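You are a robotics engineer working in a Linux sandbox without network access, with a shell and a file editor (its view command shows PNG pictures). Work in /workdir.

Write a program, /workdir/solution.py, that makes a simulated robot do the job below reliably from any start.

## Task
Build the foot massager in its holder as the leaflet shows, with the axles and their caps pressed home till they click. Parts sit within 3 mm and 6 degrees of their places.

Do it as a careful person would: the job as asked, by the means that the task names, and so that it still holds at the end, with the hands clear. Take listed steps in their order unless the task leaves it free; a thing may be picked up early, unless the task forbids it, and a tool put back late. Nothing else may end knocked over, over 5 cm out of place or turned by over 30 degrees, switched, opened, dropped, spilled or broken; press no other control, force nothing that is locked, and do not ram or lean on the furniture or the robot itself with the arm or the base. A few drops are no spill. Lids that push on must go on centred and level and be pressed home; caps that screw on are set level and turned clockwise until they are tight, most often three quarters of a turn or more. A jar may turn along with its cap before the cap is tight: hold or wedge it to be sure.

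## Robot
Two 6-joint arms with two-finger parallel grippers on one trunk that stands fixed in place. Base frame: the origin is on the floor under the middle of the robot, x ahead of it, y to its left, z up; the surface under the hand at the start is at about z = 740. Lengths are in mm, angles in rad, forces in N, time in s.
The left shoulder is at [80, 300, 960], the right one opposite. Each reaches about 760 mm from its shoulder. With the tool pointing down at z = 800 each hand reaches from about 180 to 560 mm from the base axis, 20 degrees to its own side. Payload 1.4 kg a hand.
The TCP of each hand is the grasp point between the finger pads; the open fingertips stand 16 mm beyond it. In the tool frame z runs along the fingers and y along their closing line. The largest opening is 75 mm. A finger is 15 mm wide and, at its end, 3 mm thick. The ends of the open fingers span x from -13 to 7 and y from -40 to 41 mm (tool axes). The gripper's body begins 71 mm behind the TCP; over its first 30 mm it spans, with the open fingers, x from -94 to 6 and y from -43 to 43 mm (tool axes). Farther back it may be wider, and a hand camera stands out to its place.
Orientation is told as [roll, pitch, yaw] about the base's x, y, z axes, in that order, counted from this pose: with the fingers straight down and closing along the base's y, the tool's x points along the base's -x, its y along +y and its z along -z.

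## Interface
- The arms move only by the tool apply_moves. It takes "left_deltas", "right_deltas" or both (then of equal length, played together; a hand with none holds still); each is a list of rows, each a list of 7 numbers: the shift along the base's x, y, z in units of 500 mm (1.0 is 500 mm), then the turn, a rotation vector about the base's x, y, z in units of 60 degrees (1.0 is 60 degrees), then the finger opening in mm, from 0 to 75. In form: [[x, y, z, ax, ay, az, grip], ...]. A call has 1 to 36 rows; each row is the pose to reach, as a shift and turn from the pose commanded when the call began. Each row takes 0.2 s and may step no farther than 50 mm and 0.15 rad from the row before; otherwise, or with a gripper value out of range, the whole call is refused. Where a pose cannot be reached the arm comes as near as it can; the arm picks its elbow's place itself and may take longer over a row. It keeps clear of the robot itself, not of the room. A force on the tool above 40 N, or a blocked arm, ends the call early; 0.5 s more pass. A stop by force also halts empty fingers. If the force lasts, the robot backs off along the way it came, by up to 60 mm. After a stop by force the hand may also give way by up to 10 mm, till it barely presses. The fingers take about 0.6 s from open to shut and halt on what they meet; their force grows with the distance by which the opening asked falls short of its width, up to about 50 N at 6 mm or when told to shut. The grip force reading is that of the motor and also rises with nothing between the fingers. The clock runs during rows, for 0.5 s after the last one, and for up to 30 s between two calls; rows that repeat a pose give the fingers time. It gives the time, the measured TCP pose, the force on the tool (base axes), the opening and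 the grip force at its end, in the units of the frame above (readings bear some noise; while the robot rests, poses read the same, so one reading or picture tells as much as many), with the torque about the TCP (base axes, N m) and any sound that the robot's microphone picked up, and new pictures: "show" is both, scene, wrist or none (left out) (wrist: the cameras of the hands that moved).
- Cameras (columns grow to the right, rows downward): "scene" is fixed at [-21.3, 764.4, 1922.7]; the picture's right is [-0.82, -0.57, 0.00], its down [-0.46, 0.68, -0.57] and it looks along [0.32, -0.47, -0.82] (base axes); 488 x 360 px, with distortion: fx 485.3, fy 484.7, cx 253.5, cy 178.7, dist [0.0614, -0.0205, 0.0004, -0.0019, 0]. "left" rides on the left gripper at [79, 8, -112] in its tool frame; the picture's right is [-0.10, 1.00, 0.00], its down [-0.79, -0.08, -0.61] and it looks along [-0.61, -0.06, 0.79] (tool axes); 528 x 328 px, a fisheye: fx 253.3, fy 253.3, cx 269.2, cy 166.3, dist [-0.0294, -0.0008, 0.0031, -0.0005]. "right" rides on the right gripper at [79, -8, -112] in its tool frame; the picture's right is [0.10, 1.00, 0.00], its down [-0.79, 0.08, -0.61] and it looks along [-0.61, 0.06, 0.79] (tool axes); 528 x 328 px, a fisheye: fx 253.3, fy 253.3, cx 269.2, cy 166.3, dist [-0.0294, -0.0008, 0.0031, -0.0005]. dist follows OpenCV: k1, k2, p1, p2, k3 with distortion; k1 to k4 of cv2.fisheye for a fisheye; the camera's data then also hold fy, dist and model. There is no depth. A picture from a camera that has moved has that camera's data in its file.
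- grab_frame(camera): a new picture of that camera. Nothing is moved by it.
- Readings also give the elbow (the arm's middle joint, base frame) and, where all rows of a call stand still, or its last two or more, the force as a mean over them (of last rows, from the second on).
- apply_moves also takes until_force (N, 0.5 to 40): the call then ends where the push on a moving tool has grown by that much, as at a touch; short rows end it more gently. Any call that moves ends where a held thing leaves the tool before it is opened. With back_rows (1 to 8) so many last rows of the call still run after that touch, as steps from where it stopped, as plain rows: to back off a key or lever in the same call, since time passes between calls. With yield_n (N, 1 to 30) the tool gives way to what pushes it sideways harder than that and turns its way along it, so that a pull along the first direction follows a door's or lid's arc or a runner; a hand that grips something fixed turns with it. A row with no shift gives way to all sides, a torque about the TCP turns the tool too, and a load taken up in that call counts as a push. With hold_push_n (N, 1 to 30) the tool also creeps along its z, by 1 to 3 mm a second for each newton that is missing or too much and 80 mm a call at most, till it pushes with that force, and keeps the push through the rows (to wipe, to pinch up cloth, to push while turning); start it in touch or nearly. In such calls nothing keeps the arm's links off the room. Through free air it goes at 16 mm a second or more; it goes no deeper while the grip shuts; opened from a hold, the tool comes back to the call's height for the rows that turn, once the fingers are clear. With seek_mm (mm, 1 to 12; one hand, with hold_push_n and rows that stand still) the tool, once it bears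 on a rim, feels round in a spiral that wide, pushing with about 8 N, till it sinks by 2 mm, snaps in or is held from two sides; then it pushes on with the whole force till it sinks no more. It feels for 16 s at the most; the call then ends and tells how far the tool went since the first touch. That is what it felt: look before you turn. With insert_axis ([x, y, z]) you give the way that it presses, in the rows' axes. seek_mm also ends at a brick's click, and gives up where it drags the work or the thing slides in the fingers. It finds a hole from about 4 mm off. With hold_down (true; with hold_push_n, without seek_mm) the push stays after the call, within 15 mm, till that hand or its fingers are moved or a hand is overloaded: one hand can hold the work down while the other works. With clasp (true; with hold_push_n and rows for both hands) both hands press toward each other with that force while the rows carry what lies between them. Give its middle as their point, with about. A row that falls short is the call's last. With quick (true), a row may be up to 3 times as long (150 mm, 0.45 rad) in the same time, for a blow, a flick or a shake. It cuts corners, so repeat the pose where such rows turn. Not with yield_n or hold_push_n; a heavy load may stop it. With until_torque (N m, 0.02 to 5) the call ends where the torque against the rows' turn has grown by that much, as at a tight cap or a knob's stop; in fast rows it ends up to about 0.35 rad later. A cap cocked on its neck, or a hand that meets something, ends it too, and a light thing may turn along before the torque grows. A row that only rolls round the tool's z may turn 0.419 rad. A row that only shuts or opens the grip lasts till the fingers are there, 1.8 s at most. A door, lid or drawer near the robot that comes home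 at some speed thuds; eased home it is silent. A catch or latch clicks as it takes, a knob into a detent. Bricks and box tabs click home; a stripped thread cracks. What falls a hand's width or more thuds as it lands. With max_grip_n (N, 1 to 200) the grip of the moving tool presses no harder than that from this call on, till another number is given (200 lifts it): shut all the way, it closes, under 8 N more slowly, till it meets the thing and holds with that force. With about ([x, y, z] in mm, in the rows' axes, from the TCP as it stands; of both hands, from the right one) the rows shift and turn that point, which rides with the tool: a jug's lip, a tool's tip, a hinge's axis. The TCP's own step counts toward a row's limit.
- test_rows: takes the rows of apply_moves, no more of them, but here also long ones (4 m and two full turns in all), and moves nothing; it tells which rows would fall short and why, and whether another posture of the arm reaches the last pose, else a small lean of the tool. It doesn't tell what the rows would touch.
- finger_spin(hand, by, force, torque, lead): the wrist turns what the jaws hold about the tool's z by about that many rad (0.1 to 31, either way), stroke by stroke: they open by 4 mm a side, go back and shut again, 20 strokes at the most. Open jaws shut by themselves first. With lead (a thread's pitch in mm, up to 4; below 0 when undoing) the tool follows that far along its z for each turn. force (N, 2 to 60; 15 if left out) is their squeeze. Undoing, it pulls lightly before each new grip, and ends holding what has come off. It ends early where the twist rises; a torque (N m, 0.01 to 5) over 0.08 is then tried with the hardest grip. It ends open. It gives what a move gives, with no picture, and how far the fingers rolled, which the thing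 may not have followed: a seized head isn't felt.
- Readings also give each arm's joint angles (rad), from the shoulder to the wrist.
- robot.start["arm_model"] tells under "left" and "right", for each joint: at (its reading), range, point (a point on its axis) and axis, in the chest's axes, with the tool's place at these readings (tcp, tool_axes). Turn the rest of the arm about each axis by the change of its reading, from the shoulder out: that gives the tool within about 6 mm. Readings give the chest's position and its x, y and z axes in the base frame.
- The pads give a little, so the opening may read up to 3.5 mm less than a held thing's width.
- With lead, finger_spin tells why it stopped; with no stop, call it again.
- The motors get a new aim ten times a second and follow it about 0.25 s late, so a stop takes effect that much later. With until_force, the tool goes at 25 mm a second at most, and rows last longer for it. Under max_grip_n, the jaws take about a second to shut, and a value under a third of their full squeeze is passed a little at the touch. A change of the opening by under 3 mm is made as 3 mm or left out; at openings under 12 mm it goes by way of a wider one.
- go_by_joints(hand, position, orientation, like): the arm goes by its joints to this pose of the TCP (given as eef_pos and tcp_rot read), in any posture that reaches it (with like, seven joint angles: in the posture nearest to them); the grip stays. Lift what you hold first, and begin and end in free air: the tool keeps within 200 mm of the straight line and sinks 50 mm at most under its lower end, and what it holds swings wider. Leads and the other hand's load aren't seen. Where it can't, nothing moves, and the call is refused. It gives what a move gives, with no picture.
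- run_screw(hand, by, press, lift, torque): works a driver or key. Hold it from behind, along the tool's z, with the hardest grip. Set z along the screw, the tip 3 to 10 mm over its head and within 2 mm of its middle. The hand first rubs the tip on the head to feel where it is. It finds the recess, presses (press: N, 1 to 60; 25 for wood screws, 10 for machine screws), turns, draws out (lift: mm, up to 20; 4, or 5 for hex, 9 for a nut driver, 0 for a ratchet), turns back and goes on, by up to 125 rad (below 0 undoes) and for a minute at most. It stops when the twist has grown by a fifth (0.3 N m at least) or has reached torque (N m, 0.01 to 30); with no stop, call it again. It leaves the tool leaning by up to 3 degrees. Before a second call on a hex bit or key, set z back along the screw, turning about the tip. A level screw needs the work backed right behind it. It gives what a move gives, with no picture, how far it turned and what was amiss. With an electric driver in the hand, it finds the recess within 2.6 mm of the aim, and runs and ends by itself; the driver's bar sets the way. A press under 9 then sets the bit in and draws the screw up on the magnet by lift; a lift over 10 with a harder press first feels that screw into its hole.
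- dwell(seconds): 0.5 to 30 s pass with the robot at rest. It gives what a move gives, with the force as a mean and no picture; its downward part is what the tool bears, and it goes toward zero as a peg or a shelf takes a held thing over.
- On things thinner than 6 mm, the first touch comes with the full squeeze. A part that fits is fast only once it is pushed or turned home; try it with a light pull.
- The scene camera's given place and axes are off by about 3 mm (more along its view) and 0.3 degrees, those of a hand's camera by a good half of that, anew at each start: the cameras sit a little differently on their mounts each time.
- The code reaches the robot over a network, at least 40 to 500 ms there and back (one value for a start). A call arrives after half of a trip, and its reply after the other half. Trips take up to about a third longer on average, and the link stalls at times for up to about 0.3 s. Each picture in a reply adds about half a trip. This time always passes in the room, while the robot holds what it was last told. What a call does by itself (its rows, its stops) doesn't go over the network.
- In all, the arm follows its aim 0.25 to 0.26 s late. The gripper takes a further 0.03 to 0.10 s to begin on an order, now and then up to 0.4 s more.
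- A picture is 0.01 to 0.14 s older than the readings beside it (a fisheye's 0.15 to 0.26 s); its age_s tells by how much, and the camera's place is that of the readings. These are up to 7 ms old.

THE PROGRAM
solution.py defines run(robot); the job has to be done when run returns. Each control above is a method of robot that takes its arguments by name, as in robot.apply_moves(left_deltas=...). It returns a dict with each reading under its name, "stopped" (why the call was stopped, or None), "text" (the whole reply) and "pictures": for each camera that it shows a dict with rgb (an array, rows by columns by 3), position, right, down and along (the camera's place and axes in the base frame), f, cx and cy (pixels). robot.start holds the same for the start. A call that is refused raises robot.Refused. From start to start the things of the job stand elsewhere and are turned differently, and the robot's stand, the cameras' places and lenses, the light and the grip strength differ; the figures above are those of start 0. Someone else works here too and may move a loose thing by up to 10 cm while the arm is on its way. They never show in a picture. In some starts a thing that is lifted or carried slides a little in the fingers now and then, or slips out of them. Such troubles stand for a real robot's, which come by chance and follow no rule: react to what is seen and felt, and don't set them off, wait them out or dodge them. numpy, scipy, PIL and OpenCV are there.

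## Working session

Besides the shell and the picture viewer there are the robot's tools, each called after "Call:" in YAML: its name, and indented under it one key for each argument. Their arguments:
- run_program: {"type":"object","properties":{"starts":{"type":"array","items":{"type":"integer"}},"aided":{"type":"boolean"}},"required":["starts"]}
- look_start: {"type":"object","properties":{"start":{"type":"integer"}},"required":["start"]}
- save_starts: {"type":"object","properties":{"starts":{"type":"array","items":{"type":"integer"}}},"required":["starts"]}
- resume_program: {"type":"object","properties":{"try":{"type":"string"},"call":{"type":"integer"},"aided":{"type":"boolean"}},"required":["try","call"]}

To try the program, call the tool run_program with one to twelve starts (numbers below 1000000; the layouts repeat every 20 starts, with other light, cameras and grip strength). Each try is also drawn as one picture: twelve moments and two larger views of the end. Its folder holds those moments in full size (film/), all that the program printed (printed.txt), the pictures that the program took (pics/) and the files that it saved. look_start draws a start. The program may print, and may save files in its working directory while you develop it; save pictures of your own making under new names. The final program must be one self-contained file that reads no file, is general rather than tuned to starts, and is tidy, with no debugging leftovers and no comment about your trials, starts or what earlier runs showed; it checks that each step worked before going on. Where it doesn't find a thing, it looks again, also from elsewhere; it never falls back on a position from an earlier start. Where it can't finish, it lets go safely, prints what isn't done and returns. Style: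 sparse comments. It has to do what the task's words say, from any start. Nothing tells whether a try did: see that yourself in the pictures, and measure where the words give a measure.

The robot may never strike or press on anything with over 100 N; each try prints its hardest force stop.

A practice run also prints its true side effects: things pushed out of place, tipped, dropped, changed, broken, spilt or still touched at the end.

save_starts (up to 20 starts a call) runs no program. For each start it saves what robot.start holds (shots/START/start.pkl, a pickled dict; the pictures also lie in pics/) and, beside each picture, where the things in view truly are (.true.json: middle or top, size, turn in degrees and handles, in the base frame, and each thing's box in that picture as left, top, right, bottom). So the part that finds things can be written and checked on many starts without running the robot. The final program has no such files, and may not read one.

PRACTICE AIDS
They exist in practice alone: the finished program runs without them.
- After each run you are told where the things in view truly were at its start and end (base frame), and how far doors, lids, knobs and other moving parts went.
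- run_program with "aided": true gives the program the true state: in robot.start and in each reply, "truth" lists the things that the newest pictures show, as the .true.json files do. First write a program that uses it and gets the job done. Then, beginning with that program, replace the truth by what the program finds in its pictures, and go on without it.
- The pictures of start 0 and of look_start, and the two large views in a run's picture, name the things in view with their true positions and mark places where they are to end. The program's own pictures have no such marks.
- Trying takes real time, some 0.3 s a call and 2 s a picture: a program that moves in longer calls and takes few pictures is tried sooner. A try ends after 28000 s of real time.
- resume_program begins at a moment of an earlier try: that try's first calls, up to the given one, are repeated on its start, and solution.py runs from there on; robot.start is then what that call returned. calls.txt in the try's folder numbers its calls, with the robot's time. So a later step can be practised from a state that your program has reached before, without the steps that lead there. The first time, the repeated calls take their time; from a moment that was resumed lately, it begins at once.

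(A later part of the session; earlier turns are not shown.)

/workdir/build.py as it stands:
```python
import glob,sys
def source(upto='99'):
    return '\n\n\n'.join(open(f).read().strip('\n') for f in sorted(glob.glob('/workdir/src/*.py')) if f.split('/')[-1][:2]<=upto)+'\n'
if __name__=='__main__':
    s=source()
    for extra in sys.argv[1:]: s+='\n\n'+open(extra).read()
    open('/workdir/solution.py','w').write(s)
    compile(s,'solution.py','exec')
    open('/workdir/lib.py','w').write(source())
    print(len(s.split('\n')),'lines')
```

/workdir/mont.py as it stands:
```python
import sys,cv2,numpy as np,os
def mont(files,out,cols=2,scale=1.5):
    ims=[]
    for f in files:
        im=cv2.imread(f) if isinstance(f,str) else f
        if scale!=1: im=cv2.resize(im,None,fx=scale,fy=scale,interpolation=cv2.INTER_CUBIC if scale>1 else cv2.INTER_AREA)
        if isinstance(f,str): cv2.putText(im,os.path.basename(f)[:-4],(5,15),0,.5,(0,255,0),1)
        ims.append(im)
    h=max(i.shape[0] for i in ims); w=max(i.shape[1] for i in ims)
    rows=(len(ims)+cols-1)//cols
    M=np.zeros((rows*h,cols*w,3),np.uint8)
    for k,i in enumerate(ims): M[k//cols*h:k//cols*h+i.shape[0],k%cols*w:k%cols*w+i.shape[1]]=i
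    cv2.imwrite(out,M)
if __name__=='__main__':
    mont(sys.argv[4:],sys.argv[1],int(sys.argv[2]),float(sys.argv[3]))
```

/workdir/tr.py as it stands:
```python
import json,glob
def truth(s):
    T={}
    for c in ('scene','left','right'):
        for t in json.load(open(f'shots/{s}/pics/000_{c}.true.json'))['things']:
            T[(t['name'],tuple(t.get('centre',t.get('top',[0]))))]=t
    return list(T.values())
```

```bash
cd /workdir; ls; wc -l src/*.py dev.py exp*.py dbg.py build.py
```

```text
an1.py
an2.py
an3.py
an4.py
an5.py
an6.py
an6b.py
build.py
cam.py
dbg.py
dev.py
exp1.py
exp2.py
exp3.py
fit0.py
hand0.py
kin.py
lib.py
mont.py
pics
probe_base.py
runs
shots
solution.py
src
start0
t1.py
t2.py
t3.py
t4.py
t5.py
t6.py
tr.py
v
  105 src/10_geometry.py
   82 src/20_shapes.py
  126 src/30_camera.py
   86 src/40_kinematics.py
  351 src/50_map.py
  113 src/60_arm.py
  195 src/70_rig.py
   92 src/80_plan.py
   68 src/90_job.py
   64 dev.py
   37 exp1.py
   46 exp2.py
   17 exp3.py
   33 dbg.py
   10 build.py
 1425 total
```

```bash
cd /workdir; cat src/10_geometry.py src/20_shapes.py src/30_camera.py src/40_kinematics.py
```

```text
"""Builds the foot massager: axles, rollers, rail, rollers, end board and caps, as the leaflet shows."""
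import functools
import itertools

import cv2
import numpy as np
from scipy.spatial.distance import cdist
from scipy.spatial.transform import Rotation

TABLE = 740.0
UP = np.array([0.0, 0.0, 1.0])
DOWN = np.diag([-1.0, 1.0, -1.0])


class Trouble(Exception):
    """A step did not work."""


def norm(v):
    return np.linalg.norm(v, axis=-1)


def unit(v):
    return v / (norm(v)[..., None] + 1e-12)


def turn(axis, angle):
    c, s = np.cos(angle), np.sin(angle)
    rot = np.zeros(np.shape(angle) + (3, 3))
    i, j = (axis + 1) % 3, (axis + 2) % 3
    rot[..., axis, axis] = 1
    rot[..., i, i] = rot[..., j, j] = c
    rot[..., j, i], rot[..., i, j] = s, -s
    return rot


def spin(vector):
    return Rotation.from_rotvec(vector).as_matrix()


def pose(place, rot=np.eye(3)):
    place = np.asarray(place, float)
    out = np.zeros(np.broadcast_shapes(place.shape[:-1], rot.shape[:-2]) + (4, 4))
    out[..., :3, :3], out[..., :3, 3], out[..., 3, 3] = rot, place, 1
    return out


def inverse(frame):
    return np.linalg.inv(frame)


def carry(frame, points):
    return np.asarray(points, float) @ np.swapaxes(frame[..., :3, :3], -1, -2) + (
        frame[..., None, :3, 3] if frame.ndim > 2 else frame[:3, 3])


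def bump(frame, step):
    """The frame shifted by step[:3] and turned about its own origin by step[3:]."""
    step = np.asarray(step, float)
    return pose(frame[..., :3, 3] + step[..., :3], spin(step[..., 3:]) @ frame[..., :3, :3])


def shifted(frame, shift):
    return pose(frame[..., :3, 3] + shift, frame[..., :3, :3])


def gap(frame, other):
    """The step that bumps other onto frame."""
    rot = frame[..., :3, :3] @ np.swapaxes(other[..., :3, :3], -1, -2)
    return np.concatenate([frame[..., :3, 3] - other[..., :3, 3], Rotation.from_matrix(rot).as_rotvec()], -1)


def standing(x, y, yaw=0.0, z=TABLE):
    return pose(np.stack(np.broadcast_arrays(x, y, z), -1), turn(2, yaw))


def heading(frame):
    return np.arctan2(frame[..., 1, 0], frame[..., 0, 0])


def lean(frame):
    return np.degrees(np.arccos(np.clip(frame[..., 2, 2], -1, 1)))


def tool(yaw, tilt):
    """Fingers leaning from straight down toward the heading yaw by tilt, their closing line level."""
    return turn(2, yaw) @ turn(1, -np.radians(tilt)) @ DOWN


def grid(*axes):
    return np.array(list(itertools.product(*axes)), float)


def lathe(profile, n=32):
    a = np.arange(n) * 2 * np.pi / n
    return np.vstack([np.c_[r * np.cos(a), r * np.sin(a), np.full(n, z)] for r, z in profile])


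def slab(length, width, bottom, top, corner):
    a = np.concatenate([np.linspace(0.001, 1.57, 5) + k * np.pi / 2 for k in range(4)])
    way = np.c_[np.cos(a), np.sin(a)]
    rim = np.sign(way) * [length / 2 - corner, width / 2 - corner] + corner * way
    return np.vstack([np.c_[rim, np.full(len(rim), z)] for z in (bottom, top)])


# Each kind has its origin in the middle of its underside. A block is (half length, half width, corner, bottom, top).
PITCH, STAND_PITCH = 46.0, 48.0
BASE_TOP, AXLE_LENGTH, AXLE_DEPTH = 23.7, 224.0, 14.0
LEAFLET_SLOPE = pose([0, 0, 0], turn(1, -np.radians(61)))


class Kind:
    def __init__(self, name, family, hulls, block, holes=(), colour="wood"):
        self.name, self.family, self.hulls, self.block, self.colour = name, family, hulls, block, colour
        self.holes = [lathe([(radius, z)]) + [x, 0, 0] for x, z, radius in holes]
        self.height = block[4]


def three_holes(z, radius):
    return [(k * PITCH, z, radius) for k in (-1, 0, 1)]


RIBBED = Kind("ribbed roller", "roller", [lathe([(15.5, 0.6), (18.9, 3.8), (18.9, 38.0), (15.5, 41.6)])],
              (19, 19, 19, 0, 42), [(0, 40.5, 5.5)])
KNOBBED = Kind("knobbed roller", "roller", [lathe([(15.3, 0.4), (18.0, 5.0), (18.0, 37.0), (15.3, 41.6)])],
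               (19, 19, 19, 0, 42), [(0, 40.7, 5.5)])
END = Kind("end board", "board", [slab(150.3, 50.2, 0, 17.8, 8)], (75, 25, 8, 0, 18), three_holes(17.7, 5.3))
RAIL = Kind("middle rail", "board", [slab(150.3, 50.2, 0, 13.8, 8)], (75, 25, 8, 0, 14), three_holes(13.8, 5.2))
CAP = Kind("cap", "cap", [lathe([(10.3, 0), (10.9, 1), (10.9, 9.5), (9.5, 12.7), (5.5, 14)])],
           (11, 11, 11, 0, 14), colour="red")
AXLE = Kind("axle", "axle", [lathe([(3.3, 0), (5, 2), (5, AXLE_LENGTH - 2), (3.3, AXLE_LENGTH)])],
            (5, 5, 5, 0, AXLE_LENGTH))
HOLDER = Kind("holder", "holder", [slab(209.1, 94.8, 0, 5.6, 0.5), slab(150, 50, 6, BASE_TOP, 8)],
              (105, 48, 1, 0, 24), three_holes(BASE_TOP, 5.1))
STAND = Kind("axle stand", "stand", [slab(149.5, 79.8, 0, 39.7, 2)], (75, 40, 1, 0, 40))
LEAFLET = Kind("leaflet", "leaflet", [grid((1, 298.5), (-211, 211), (0,))], (300, 213, 1, -60, 2), colour="white")
STOCK, SURPLUS = {"holder": 1, "stand": 1, "board": 2, "roller": 12, "cap": 3, "axle": 3}, 3
ANY_WAY = standing(0, 0, np.radians(np.arange(0, 180, 5)), 0)
UPRIGHT = [(HOLDER, standing(0, 0, np.radians([86, 90, 94]), 0)), (STAND, ANY_WAY), (END, ANY_WAY),
           (RIBBED, ANY_WAY[:1]), (CAP, ANY_WAY[:1])]
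SHADES = {"roller": (KNOBBED, RIBBED), "board": (RAIL, END)}


def hand_hulls(opening):
    """Fingers and gripper body in the tool frame."""
    hulls = [grid((-94, 8), (-46, 46), (-101, -66))]
    for side in (-1, 1):
        tip, waist, root = (grid((x, 7), (side * opening / 2, side * (opening / 2 + thick)), depths)
                            for x, thick, depths in ((-9, 3, (16,)), (-25, 8, (-12,)), (-92, 30, (-56, -68))))
        hulls += [np.vstack([tip, waist]), np.vstack([waist, root])]
    return hulls


@functools.lru_cache(None)
def hand_balls(opening, sign):
    """Spheres (x, y, z, radius) that cover the hand in the tool frame."""
    balls = []
    for z, far, radius in ((13.5, -9, 2.5), (9, -11, 2.5), (4, -14, 3), (-2, -18, 3.5), (-9, -23, 4.5), (-18, -33, 6),
                           (-29, -48, 8), (-42, -66, 11), (-56, -90, 14)):
        for x in np.linspace(far + radius, 7 - radius, int((7 - far) / radius / 1.5)):
            balls += [(x, side * (opening / 2 + radius), z, radius) for side in (-1, 1)]
    balls += [(x, y, -80, 15) for x in np.linspace(-81, -7, 6) for y in np.linspace(-32, 32, 5)]
    balls += [(-72, y, -105, 22) for y in (-20, 0, 20)] + [(-44, 0, z, 33) for z in (-105, -130, -155, -180)]
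    balls += [(x, -8 * sign, -123, 8) for x in range(-5, 80, 12)] + [(87, -8 * sign, -122, 18)]
    return np.array(balls)


def kind_balls(kind):
    half, width, _, bottom, top = kind.block
    if kind.family == "board":
        points, radius = grid(np.linspace(-66, 66, 12), np.linspace(-16, 16, 4), (top / 2,)), 9
    else:
        radius = min(width, top / 2)
        points = grid((0,), (0,), np.linspace(radius, top - radius, int(top / radius / 1.5)))
        if kind is CAP:
            points = lathe([(4, 7)], 6)
    return np.c_[points, np.full(len(points), radius)]


def block_distance(points, block):
    half, width, corner, bottom, top = block
    flat = np.abs(points[..., :2]) - [half - corner, width - corner]
    side = norm(np.maximum(flat, 0)) + np.minimum(flat.max(-1), 0) - corner
    over = np.abs(points[..., 2] - (top + bottom) / 2) - (top - bottom) / 2
    return np.hypot(np.maximum(side, 0), np.maximum(over, 0)) + np.minimum(np.maximum(side, over), 0)


def outline(hull, eye, spacing):
    """Points along the contour of a convex body seen from eye, and the outward directions there."""
    rays = hull - eye
    along = unit(rays.mean(0))
    u = unit(np.cross(along, [0.3, 0.5, 0.81]))
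    flat = rays @ np.c_[u, np.cross(along, u)] / np.maximum(rays @ along, 1)[:, None]
    order = cv2.convexHull((flat * 1000).astype(np.float32), returnPoints=False)[:, 0]
    order = np.r_[order, order[0]]
    way = np.r_[0, np.cumsum(norm(np.diff(unit(rays[order]), axis=0)))]
    marks = np.linspace(0, way[-1], max(10, int(way[-1] / spacing)), endpoint=False)

    def at(s):
        return np.stack([np.interp(s % way[-1], way, hull[order, k]) for k in range(3)], 1)

    points = at(marks)
    outward = unit(np.cross(at(marks + 0.003) - at(marks - 0.003), points - eye))
    return points, outward * np.sign(np.sum(outward * (points - hull.mean(0))))


class View:
    """One picture: its lens, its place on its mount and its pixels sorted by colour."""

    def __init__(self, picture, mount, offset):
        self.mount, self.offset, self.frame = mount, offset, None
        self.focal = np.array([picture["f"], picture.get("fy", picture["f"])])
        self.centre = np.array([picture["cx"], picture["cy"]])
        self.dist = np.r_[picture.get("dist", []), np.zeros(5)]
        self.fisheye = picture.get("model") == "fisheye"
        rgb = np.asarray(picture["rgb"], np.float32)
        self.shape = rgb.shape[:2]
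        cloth = rgb[rgb[..., 2] > rgb[..., 0] + 4]
        cloth = np.median(cloth, 0) if len(cloth) > 2000 else np.array([76.0, 88.0, 101.0])
        balance = np.array([66.0, 86.0, 106.0]) / cloth
        self.rgb = rgb * np.clip(balance / balance[1], [0.78, 1, 1], [1, 1, 1.2]).astype(np.float32)
        self.light = self.rgb.mean(2)
        self.warmth = self.rgb[..., 0] - self.rgb[..., 2]
        red, green, blue = cv2.split(cv2.GaussianBlur(self.rgb, (0, 0), 0.7))
        warm = (red - blue) / (red + blue + 12)
        rows, cols = np.indices(self.shape)
        self.valid = np.hypot(cols - self.centre[0], rows - self.centre[1]) < (262 if self.fisheye else 1e4)
        glare = rgb[..., 0] > 190
        self.blue = (warm < -0.09) & ~glare & self.valid
        self.wood = (warm > 0.11) & self.valid
        self.red = self.wood & (red - green > 0.25 * (red + green + 12))
        self.white = ~self.blue & (warm < 0.15) & (green > 0.9 * cloth[1]) & self.valid

    @property
    def eye(self):
        return self.frame[:3, 3]

    def project(self, points):
        v = (points - self.eye) @ self.frame[:3, :3]
        k = self.dist
        if self.fisheye:
            r = np.hypot(v[..., 0], v[..., 1]) + 1e-9
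            t = np.minimum(np.arctan2(r, v[..., 2]), 1.6)
            s = t * t
            flat = v[..., :2] * (t * (1 + s * (k[0] + s * (k[1] + s * (k[2] + s * k[3])))) / r)[..., None]
        else:
            x, y = np.moveaxis(np.clip(v[..., :2] / np.maximum(v[..., 2:], 1), -1.2, 1.2), -1, 0)
            s = x * x + y * y
            g = 1 + s * (k[0] + s * (k[1] + s * k[4]))
            flat = np.stack([x * g + 2 * k[2] * x * y + k[3] * (s + 2 * x * x),
                             y * g + 2 * k[3] * x * y + k[2] * (s + 2 * y * y)], -1)
        return flat * self.focal + self.centre

    def on_plane(self, pixels, z):
        aim = np.array(pixels, float)
        for _ in range(5):
            flat = (aim - self.centre) / self.focal
            t = norm(flat)[..., None] + 1e-9
            rays = np.concatenate([flat * np.sin(t) / t, np.cos(t)] if self.fisheye else [flat, t / t], -1)
            rays = rays @ self.frame[:3, :3].T
            aim += pixels - self.project(self.eye + 100 * rays)
        return self.eye + rays * (z - self.eye[2]) / np.minimum(rays[..., 2:], -1e-3)

    def pick(self, image, pixels, outside=0):
        col, row = np.moveaxis(np.rint(pixels).astype(int), -1, 0)
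        within = (col >= 0) & (row >= 0) & (col < self.shape[1]) & (row < self.shape[0])
        return np.where(within, image[row * within, col * within], outside)

    @staticmethod
    def smooth(image, pixels):
        pixels = pixels.astype(np.float32)
        return cv2.remap(image, pixels[..., 0], pixels[..., 1], cv2.INTER_LINEAR, borderMode=cv2.BORDER_REPLICATE)

    def covers(self, hull):
        middle = hull.mean(0)
        size = norm(hull - middle).max() / norm(middle - self.eye) * self.focal[0] * 1.3
        if unit(middle - self.eye) @ self.frame[:3, 2] < 0.05:
            return False
        return bool(np.all(np.abs(self.project(middle) - self.centre) < self.centre + size + 20))

    def paint(self, image, hull, value, grow=0):
        rim = np.rint(self.project(outline(hull, self.eye, 0.012)[0]) * 8).astype(np.int32)
        cv2.fillPoly(image, [rim], value, shift=3)
        if grow:
            cv2.polylines(image, [rim], True, value, 2 * grow + 1, shift=3)

    def edges(self, pixels, normals, reach, look):
        """Along each normal, the offset of the best edge of that look, and whether there is one."""
        steps = np.arange(-int(reach) - 3, int(reach) + 3.1, 0.5)
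        line = pixels[:, None] + steps[None, :, None] * normals[:, None]
        across = np.c_[-normals[:, 1], normals[:, 0]][:, None]
        light, warmth = (sum(self.smooth(image, line + k * across) for k in (-0.8, 0, 0.8)) / 3
                         for image in (self.light, self.warmth))
        rise = light[:, 7:-3] - light[:, 3:-7]
        fall = warmth[:, 3:-7] - warmth[:, 7:-3]
        inner, outer, steps = line[:, :-10], line[:, 10:], steps[5:-5]
        if look == "hole":
            strength = rise
            fits = (rise > 0.2 * light[:, 10:]) & (self.pick(self.wood, outer) > 0)
        elif look == "white":
            strength = -rise
            fits = (self.pick(self.white, inner) > 0) & (self.pick(self.blue, outer) > 0)
        else:
            strength = np.hypot(np.maximum(fall, 0), 0.45 * rise)
            own = self.red if look == "red" else self.wood
            fits = (self.pick(own, inner) > 0) & (self.pick(own | ~self.valid, outer, 1) == 0)
        a, b, c = strength[:, :-2], strength[:, 1:-1], strength[:, 2:]
        worth = (fits[:, 1:-1] & (b >= a) & (b >= c) & (b > 6)) * b * np.exp(-0.5 * (steps[1:-1] / reach) ** 2)
        best = np.arange(len(worth)), worth.argmax(1)
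        fine = 0.25 * (a[best] - c[best]) / np.minimum(a[best] - 2 * b[best] + c[best], -1e-6)
        return steps[1:-1][best[1]] + np.clip(fine, -0.3, 0.3), worth[best] > 0


JOINT_LOW = np.array([-2.583, -1.536, 0.40, -1.536, 0.035, -2.059])
JOINT_HIGH = np.array([3.019, 2.059, 3.054, 1.536, 3.107, 2.059])
JOINT_STIFFNESS = np.array([80.0, 80.0, 80.0, 10.0, 10.0, 10.0])
UPPER_ARM, FOREARM, WRIST, HAND = 264.0, np.array([245.0, 0, 60]), 74.0, np.array([44.0, 0, 166.3])

# What the motors do not tell: joint zeros, tool place and turn, base place and tilt, sag, and play.
FAULT_MEAN = np.r_[np.zeros(17), 0, 0, 0.010, 0.015, -0.003, -0.001, -0.001, -0.0035, -0.0035, -0.0035]
FAULT_SPREAD = np.r_[np.full(6, 0.035), np.full(3, 3.0), np.full(3, 0.015), np.full(3, 6.0), 0.015, 0.02,
                     0.002, 0.004, 0.015, 0.015, np.full(6, 0.002)]


class Linkage:
    """The kinematics of one arm, for any number of postures at once."""

    def __init__(self, sign):
        self.sign = sign
        self.base = np.array([60.0, -300.0 * sign, 960.0])
        self.faults = FAULT_MEAN.copy()

    def chain(self, q):
        """The tool pose that the motors read, a point on each joint's axis, and the axes."""
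        q, s = np.moveaxis(q, -1, 0), self.sign
        waist = turn(2, s * q[0])
        upper = waist @ turn(1, q[1])
        fore = upper @ turn(1, q[2] - np.pi / 2)
        wrist = fore @ turn(1, q[3] - np.pi / 2)
        hand = wrist @ turn(0, -s * (q[4] - np.pi / 2))
        rot = hand @ turn(2, -s * q[5]) @ DOWN
        links = [0 * waist[..., 0], 20 * waist[..., 0], UPPER_ARM * upper[..., 2], fore @ FOREARM,
                 -WRIST * wrist[..., 2], 0 * waist[..., 0]]
        points = self.base + np.cumsum(np.stack(links, -2), -2)
        axes = [s * waist[..., 2]] + [waist[..., 1]] * 3 + [-s * wrist[..., 0], -s * hand[..., 2]]
        return pose(points[..., 5, :] + rot @ HAND, rot), points, np.stack(axes, -2)

    def forward(self, q):
        return self.chain(q)[0]

    def jacobian(self, q):
        frame, points, axes = self.chain(q)
        return np.vstack([np.cross(axes, frame[:3, 3] - points).T, axes.T])

    def backward(self, frame):
        rot = frame[..., :3, :3]
        w = frame[..., :3, 3] - rot @ HAND - self.base
        waist = np.arctan2(w[..., 1], w[..., 0])
        m = turn(2, -waist) @ rot @ DOWN
        pitch = np.arctan2(m[..., 0, 2], m[..., 2, 2])
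        out, high = norm(w[..., :2]) - 20 + WRIST * np.sin(pitch), w[..., 2] + WRIST * np.cos(pitch)
        fore = norm(FOREARM)
        bend = np.arccos(np.clip((out ** 2 + high ** 2 - UPPER_ARM ** 2 - fore ** 2) / (2 * UPPER_ARM * fore), -1, 1))
        shoulder = np.arctan2(out, high) - np.arctan2(fore * np.sin(bend), UPPER_ARM + fore * np.cos(bend))
        elbow = bend + np.arctan2(FOREARM[2], FOREARM[0])
        return np.stack([self.sign * waist, shoulder, elbow, pitch + np.pi - shoulder - elbow,
                         np.pi / 2 + self.sign * np.arcsin(np.clip(m[..., 1, 2], -1, 1)),
                         -self.sign * np.arctan2(m[..., 1, 0], m[..., 1, 1])], -1)

    def weight(self, q):
        """The torque of the arm's own weight about each joint."""
        frame, points, axes = self.chain(q)
        masses = ((1.3, points[..., 1:3, :].mean(-2), 2), (1.0, points[..., 2:4, :].mean(-2), 3),
                  (0.45, points[..., 3, :], 3), (0.4, points[..., 4, :], 4),
                  (0.75, points[..., 4, :] + 70 * frame[..., :3, 2], 6))
        return sum((np.cross(at[..., None, :] - points, -9.81e-3 * mass * UP) * axes).sum(-1) * (np.arange(6) < joints)
                   for mass, at, joints in masses)

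    def truly(self, q, play=0.0, faults=None):
        """Where the tool truly is at these readings; play tells the way that each joint last went."""
        f = self.faults if faults is None else faults
        sag = np.zeros(f.shape[:-1] + (6,))
        sag[..., 1:5] = f[..., 17:21]
        frame = self.forward(q + f[..., :6] + sag * self.weight(q) + f[..., 21:] * play)
        footing = pose(self.base + f[..., 12:15], turn(0, f[..., 15]) @ turn(1, f[..., 16])) @ pose(-self.base)
        return footing @ frame @ pose(f[..., 6:9], spin(f[..., 9:12]))

    def posture(self, frame, play=0.0):
        """The readings at which the tool truly has this pose."""
        q = aim = self.backward(frame)
        for _ in range(4):
            q = q + aim - self.backward(self.truly(q, play))
        return q

    @staticmethod
    def leeway(q):
        return np.minimum(q - JOINT_LOW, JOINT_HIGH - q).min(-1)
```

```bash
cd /workdir; cat src/50_map.py
```

```text
def lever(arm):
    """Carries a step (shift, turn) of a body over to a point of it that lies arm away."""
    out = np.eye(6)
    out[:3, 3:] = np.cross(arm, np.eye(3))
    return out


def search(score, covariance, first=3000):
    """The step with the best score, by rounds of ever narrower draws."""
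    draw = np.random.default_rng(1)
    root = np.linalg.cholesky(covariance + 1e-12 * np.eye(len(covariance)))
    steps = np.zeros((1, len(root)))
    for count, scale in ((first, 1.2), (600, 0.35), (400, 0.18), (300, 0.09), (200, 0.05)):
        tries = steps[draw.integers(len(steps), size=count)] + scale * draw.normal(size=(count, len(root)))
        steps = np.vstack([steps, tries])
        worth = score(steps @ root.T) - 0.004 * norm(steps) ** 2
        steps = steps[np.argsort(-worth)[:12]]
    return root @ steps[0], worth.max()


class Thing:
    """A rigid body whose pose is kept relative to its parent: the room, another thing or a hand."""

    def __init__(self, kind, local, parent=None):
        self.kind, self.local, self.parent = kind, local, parent
        self.index, self.shade, self.support, self.clash, self.seen = None, 0.0, 0.0, 0.0, 0

    @property
    def frame(self):
        return self.parent.frame @ self.local if self.parent else self.local

    @property
    def place(self):
        return self.frame[:3, 3]

    def hulls(self):
        frame = self.frame
        return [carry(frame, hull) for hull in self.kind.hulls]

    def nudge(self, step):
        self.local = bump(self.local, step)

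    def slope(self, size):
        rows = np.eye(size)[self.index]
        if self.parent:
            base = self.parent.frame
            rows = np.kron(np.eye(2), base[:3, :3]) @ rows + lever(self.place - base[:3, 3]) @ self.parent.slope(size)
        return rows


class Map:
    """The things, the scene camera and the faults of the arms, estimated together from outlines in pictures."""

    def __init__(self):
        self.bodies, self.things, self.arms, self.doubt = [], [], [], np.zeros((0, 0))

    def add(self, body, spread):
        body.index = len(self.doubt) + np.arange(len(spread))
        self.doubt = np.pad(self.doubt, (0, len(spread)))
        self.loosen(body, spread)
        self.bodies.append(body)
        if getattr(body, "kind", None):
            self.things.append(body)
        return body

    def remove(self, thing):
        for child in [other for other in self.things if other.parent is thing]:
            self.remove(child)
        keep = np.setdiff1d(np.arange(len(self.doubt)), thing.index)
        self.doubt = self.doubt[np.ix_(keep, keep)]
        self.bodies.remove(thing)
        self.things.remove(thing)
        for body in self.bodies:
            body.index = np.searchsorted(keep, body.index)

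    def loosen(self, body, spread):
        self.doubt[body.index, body.index] += np.square(spread)

    def fade(self, index, share):
        self.doubt[index] *= share
        self.doubt[:, index] *= share

    def put(self, thing, parent, local, spread):
        thing.parent, thing.local = parent, local
        self.fade(thing.index, 0)
        self.loosen(thing, spread)

    def hand_over(self, thing, parent):
        size, frame = len(self.doubt), thing.frame
        before = thing.slope(size)
        thing.parent, thing.local = parent, inverse(parent.frame) @ frame if parent else frame
        after = thing.slope(size)
        own = after[:, thing.index].copy()
        after[:, thing.index] = 0
        change = np.eye(size)
        change[thing.index] = own.T @ (before - after)
        self.doubt = change @ self.doubt @ change.T

    def of(self, family):
        return [thing for thing in self.things if thing.kind.family == family]

    def relative(self, body, other):
        """How the pose of body as seen from other depends on the estimate."""
        size = len(self.doubt)
        return body.slope(size) - lever(body.frame[:3, 3] - other.frame[:3, 3]) @ other.slope(size)

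    def nudge(self, step):
        for body in self.bodies:
            body.nudge(step[body.index])

    def stage(self, view):
        """Draws what the view should show: how many bodies cover each pixel, and where the robot hides them."""
        view.frame = view.mount.frame @ view.offset
        view.things = [thing for thing in self.things if view.covers(thing.hulls()[0])]
        view.crowd, view.robot = np.zeros((2,) + view.shape, np.uint8)
        for thing in view.things:
            for hull in thing.hulls() if thing.kind is not LEAFLET else ():
                layer = np.zeros(view.shape, np.uint8)
                view.paint(layer, hull, 1)
                view.crowd += layer
        for arm in self.arms:
            for hull in arm.hulls(arm is view.mount):
                if view.covers(hull):
                    view.paint(view.robot, hull, 1, grow=2)

    def contour(self, view, thing):
        """Points of the thing's outline and holes that are open to view, with their outward directions."""
        frame, held = thing.frame, thing.parent is view.mount
        parts = [(hull, thing.kind.colour) for hull in thing.hulls()]
        if unit(view.eye - thing.place) @ frame[:3, 2] > 0.35:
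            parts += [(carry(frame, hole), "hole") for hole in thing.kind.holes]
        for hull, look in parts:
            points, outward = outline(hull, view.eye, (1.5 if look == "hole" else 3.0) / view.focal[0])
            pixels = view.project(points)
            normals = unit(view.project(points + 0.1 * outward) - pixels)
            inner, outer = pixels - 2 * normals, pixels + 2.5 * normals
            clear = view.pick(view.valid, inner) & view.pick(view.valid, outer) > 0
            clear &= held | (view.pick(view.robot, pixels) == 0)
            if look == "hole":
                clear &= held | (view.pick(view.crowd, pixels) <= len(thing.kind.hulls))
                clear &= np.ptp(pixels, axis=0).max() > 6
            else:
                clear &= (view.pick(view.crowd, outer) == 0) & (view.pick(view.crowd, inner) <= 1)
            if clear.sum() > 3:
                yield look, points[clear], outward[clear], pixels[clear], normals[clear]

    def vagueness(self, mount):
        """How the pose of a camera's mount beside the holder depends on the estimate, and its covariance."""
        holders = self.of("holder")
        rows = self.relative(mount, holders[0]) if holders else mount.slope(len(self.doubt))
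        return rows, rows @ self.doubt @ rows.T

    def register(self, view):
        """A first, rough turn and shift of a camera whose pose is too vague for outlines to be traced."""
        things = [thing for thing in view.things if thing.parent not in self.arms and thing.kind not in (LEAFLET, AXLE)]
        rows, vague = self.vagueness(view.mount)
        if not things or np.trace(vague[3:, 3:]) < 0.015 ** 2:
            return None
        inner, outer = [], []
        for thing in things:
            points, outward = outline(thing.hulls()[0], view.eye, 0.04)
            margin = min(0.02 * norm(thing.place - view.eye), thing.kind.block[1] / 2)
            inner.append(points - margin * outward)
            outer.append(points + margin * outward)
        inner, outer = np.vstack(inner), np.vstack(outer)
        image = cv2.GaussianBlur(view.wood.astype(np.float32) - view.blue, (0, 0), 2.5)
        mount = view.mount.frame

        def score(steps):
            back = mount @ inverse(bump(mount, steps))
            within, beside = (view.pick(image, view.project(carry(back, points))) for points in (inner, outer))
            return (np.minimum(within, 0) + np.maximum(within, 0) * np.maximum(-beside, 0) * 2).mean(1)

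        step, _ = search(score, vague)
        return rows, step

    def trace(self, view, thing, doubt, slack):
        """The offsets of the thing's edges in the view from where they are expected, and their slopes."""
        rows = self.relative(thing, view.mount)
        vague = rows @ doubt @ rows.T
        slopes, offsets, count = [], [], 0
        for look, points, outward, pixels, normals in self.contour(view, thing):
            pull = np.stack([((view.project(points + 0.1 * way) - pixels) * normals).sum(1) * 10
                             for way in np.eye(3)], 1)
            slope = np.c_[pull, np.cross(points - thing.place, pull)]
            reach = min(2.5 * np.sqrt(np.einsum("ni,ij,nj->n", slope, vague, slope).mean()) + slack, 14)
            offset, found = view.edges(pixels, normals, reach if thing.seen else min(reach, slack + 2), look)
            slopes.append(np.c_[slope, np.eye(2)[int(look == "hole")] + 0 * pixels][found])
            offsets.append(offset[found])
            count += len(found)
        return (rows, np.vstack(slopes), np.concatenate(offsets), count) if count else None

    def fit(self, views, only=None):
        size = len(self.doubt)
        prior, doubt, total = self.doubt, self.doubt, np.zeros(size)
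        for view in views:
            self.stage(view)
            rough = self.register(view) if view.mount in self.arms and not only else None
            if rough:
                rows, step = rough
                gain = doubt @ rows.T @ inverse(rows @ doubt @ rows.T + np.diag([4, 4, 4, 1e-4, 1e-4, 1e-4]) / 100)
                self.nudge(gain @ step)
                total = total + gain @ step
                doubt = doubt - 0.9 * gain @ rows @ doubt
        for slack in (3.0, 3.0, 2.2, 1.8):
            traces = []
            for view in views:
                self.stage(view)
                traces += [(view, thing, self.trace(view, thing, doubt, slack))
                           for thing in view.things if not only or thing in only]
            traces = [(view, thing, *found) for view, thing, found in traces if found and len(found[2]) > 3]
            step = np.zeros(size)
            for scale in (2 * slack, slack, slack / 2, slack / 3):
                info, pull = np.zeros((size, size)), np.zeros(size)
                for view, thing, rows, slope, offset, _ in traces:
                    weight = 4 / (1 + ((offset - slope[:, :6] @ (rows @ step)) / scale) ** 2) ** 2
                    a, b = slope.T * weight @ slope, slope.T * weight @ offset
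                    pixel = norm(thing.place - view.eye) / view.focal[0]
                    shift = np.hypot(0.12, 0.2 * pixel)
                    flaws = np.r_[np.full(3, shift), np.full(3, shift / max(thing.kind.block)), 0.4, 0.5]
                    share = np.eye(8) - a @ inverse(a + np.diag(flaws ** -2.0))
                    used = np.flatnonzero(rows.any(0))
                    info[np.ix_(used, used)] += rows[:, used].T @ (share @ a)[:6, :6] @ rows[:, used]
                    pull += rows.T @ (share @ b)[:6]
                doubt = np.linalg.solve(np.eye(size) + prior @ info, prior)
                step = doubt @ (pull + info @ total) - total
            self.nudge(step)
            total += step
        self.doubt = (doubt + doubt.T) / 2
        for thing in only or self.things:
            thing.support, thing.clash = 0.0, 0.0
        for view, thing, rows, slope, offset, count in traces:
            close = np.sum(np.abs(offset - slope[:, :6] @ (rows @ step)) < 1.3)
            thing.support = max(thing.support, close / max(count, 12))
        for view in views:
            self.stage(view)
            for thing in view.things:
                if not only or thing in only:
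                    self.judge(view, thing)

    @staticmethod
    def bare(view, thing, margin):
        """The share of the thing's outline, taken margin pixels inside, at which the view shows the table cloth."""
        hull = thing.hulls()[0]
        if not view.covers(hull):
            return None
        points, outward = outline(hull, view.eye, 3.0 / view.focal[0])
        pixel = norm(thing.place - view.eye) / view.focal[0]
        inner = view.project(points - min(margin * pixel, thing.kind.block[1]) * outward)
        clear = view.pick(view.valid, inner) > 0
        if thing.parent is not view.mount:
            clear &= view.pick(view.robot, inner) == 0
        return view.pick(view.blue, inner[clear]).mean() if clear.sum() >= max(6, 0.3 * len(clear)) else None

    def judge(self, view, thing):
        """Notes how far the picture gainsays the thing, and whether it is of light or dark wood."""
        bare = self.bare(view, thing, 2.5)
        if bare is None:
            return
        thing.clash = max(thing.clash, bare)
        thing.seen += thing.support > 0.4
        if thing.kind.family in SHADES and not thing.parent and bare < 0.15:
            points, outward = outline(thing.hulls()[0], view.eye, 2.0 / view.focal[0])
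            top = thing.place + thing.kind.height * 0.8 * thing.frame[:3, 2]
            inner, outer = view.project((points + top) / 2), view.project(points + 12 * outward)
            own = view.pick(view.light, inner)[(view.pick(view.wood, inner) > 0) & (view.pick(view.crowd, inner) == 1)]
            cloth = view.pick(view.light, outer)[view.pick(view.blue, outer) > 0]
            if len(own) > 5 and len(cloth) > 5:
                thing.shade += np.clip(np.log(np.percentile(own, 70) / np.percentile(cloth, 70) / 1.15), -0.3, 0.3)
                thing.kind = SHADES[thing.kind.family][int(thing.shade > 0)]

    def detect(self, views, patterns):
        """Adds what lies on the table in one of the views, is not known yet and is gainsaid by none of them."""
        found, added = [], []
        for view in views:
            self.stage(view)
            found += [(worth, kind, frame, view) for worth, kind, frame in self.sightings(view, patterns)]
        for worth, kind, frame, view in sorted(found, key=lambda entry: -entry[0]):
            thing = Thing(kind, frame)
            middle = kind.hulls[0].mean(0)
            core = carry(frame, middle + (kind.hulls[0][::3] - middle) * [[[0.2]], [[0.5]], [[0.8]]]).reshape(-1, 3)
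            if (len(self.of(kind.family)) >= STOCK[kind.family] + SURPLUS * (kind not in (HOLDER, STAND))
                    or np.mean(view.pick(view.crowd, view.project(core)) > 0) > 0.5
                    or any(block_distance(carry(inverse(other.frame), core), other.kind.block).min() < 0
                           for other in self.things if other.parent not in self.arms)
                    or any((self.bare(other, thing, 5) or 0) > 0.5 for other in views)):
                continue
            added.append(self.add(thing, [60, 60, 0.15, 0.002, 0.002, 0.2]))
            for k in (-1, 0, 1) if kind is STAND else ():
                added.append(self.add(Thing(AXLE, pose([k * STAND_PITCH, 0, 8]), thing), [0.7, 0.7, 0.2, 0.015, 0.015, 0]))
            for other in views:
                self.stage(other)
        return added

    def sightings(self, view, patterns):
        known = cv2.dilate(view.crowd, np.ones((3, 3), np.uint8))
        for leaflet in self.of("leaflet"):
            view.paint(known, leaflet.hulls()[0], 1)
        for colour, own in (("wood", view.wood & ~view.red), ("red", view.red)):
            free = (cv2.dilate(own.astype(np.uint8), np.ones((3, 3), np.uint8)) > 0) & ~view.blue & (known == 0)
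            count, labels = cv2.connectedComponents(cv2.morphologyEx(free.astype(np.uint8), cv2.MORPH_OPEN, np.ones((3, 3))))
            for label in range(1, count):
                pixels = np.argwhere(labels == label)[:, ::-1]
                spots = view.on_plane(pixels, TABLE + 12)
                near = (spots[:, 0] > 140) & (spots[:, 0] < 760) & (np.abs(spots[:, 1]) < 760)
                near &= unit(view.eye - spots)[:, 2] > 0.45
                for kind, rests in patterns if near.sum() > 8 else ():
                    if kind.colour == colour:
                        yield from self.match(view, kind, rests, pixels[near], spots[near].mean(0), free)

    @staticmethod
    def match(view, kind, rests, pixels, spot, free):
        """Slides the outline of the kind, in each of its resting poses, over a patch of pixels."""
        middle = kind.hulls[0].mean(0)
        for rest in rests:
            centre = carry(rest, middle)
            frame = shifted(rest, np.r_[spot[:2] - centre[:2], TABLE])
            points, outward = outline(carry(frame, kind.hulls[0]), view.eye, 0.004)
            rim = view.project(points)
            area = cv2.contourArea(rim.astype(np.float32))
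            if len(pixels) < 0.2 * area:
                return
            some = np.linspace(0, len(rim), 32, endpoint=False).astype(int)
            normals = unit(view.project(points + 0.1 * outward) - rim)[some]
            rim = rim[some] - view.project(carry(frame, middle))
            margin = min(max(1.6, 0.08 * np.sqrt(area)), 0.2 * norm(rim).min() + 1)
            tries = pixels[(pixels % max(int(margin / 1.4), 1) == 0).all(1)]
            inner, outer, core = (tries[:, None] + ring for ring in (rim - margin * normals, rim + margin * normals, rim / 2))
            worth = (view.pick(free, inner) * (0.35 + 0.65 * view.pick(view.blue, outer)) - 0.3 * view.pick(free, outer)
                     - view.pick(view.blue, inner) - view.pick(view.blue, core)).mean(1)
            while len(worth) and worth.max() > 0.5:
                best = tries[worth.argmax()]
                at = view.on_plane(best, TABLE + centre[2])
                yield worth.max() + 0.5 * (kind.block[0] > 50), kind, shifted(rest, np.r_[at[:2] - centre[:2], TABLE])
                worth[norm(tries - best) < 0.6 * np.sqrt(area)] = 0

    def find_leaflet(self, view, holder):
        """Looks behind the holder for the white foot and sides of the leaflet on the cloth."""
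        foot, side = np.linspace(-200, 200, 15), np.linspace(10, 90, 5)
        inner = carry(LEAFLET_SLOPE, np.vstack([grid((7,), foot, (0,)), grid(side, (-205, 205), (0,))]))
        outer = np.vstack([grid((-8,), foot, (0,)), carry(LEAFLET_SLOPE, grid(side, (-220, 220), (0,)))])
        guess = np.array([holder.place[0] + 220, holder.place[1] + 60, 0])
        white, blue = (cv2.GaussianBlur(mask.astype(np.float32), (0, 0), 1.2) for mask in (view.white, view.blue))

        def score(steps):
            within, beside = (view.project(carry(standing(*(guess + steps).T), points)) for points in (inner, outer))
            return (view.pick(white, within) * (0.3 + 0.7 * view.pick(blue, beside)) - view.pick(blue, within)).mean(1)

        step, worth = search(score, np.diag([25.0, 70.0, 0.09]) ** 2, 8000)
        if worth > 0.55:
            self.add(Thing(LEAFLET, standing(*(guess + step)) @ LEAFLET_SLOPE), [6, 10, 0.5, 0.002, 0.01, 0.02])
```

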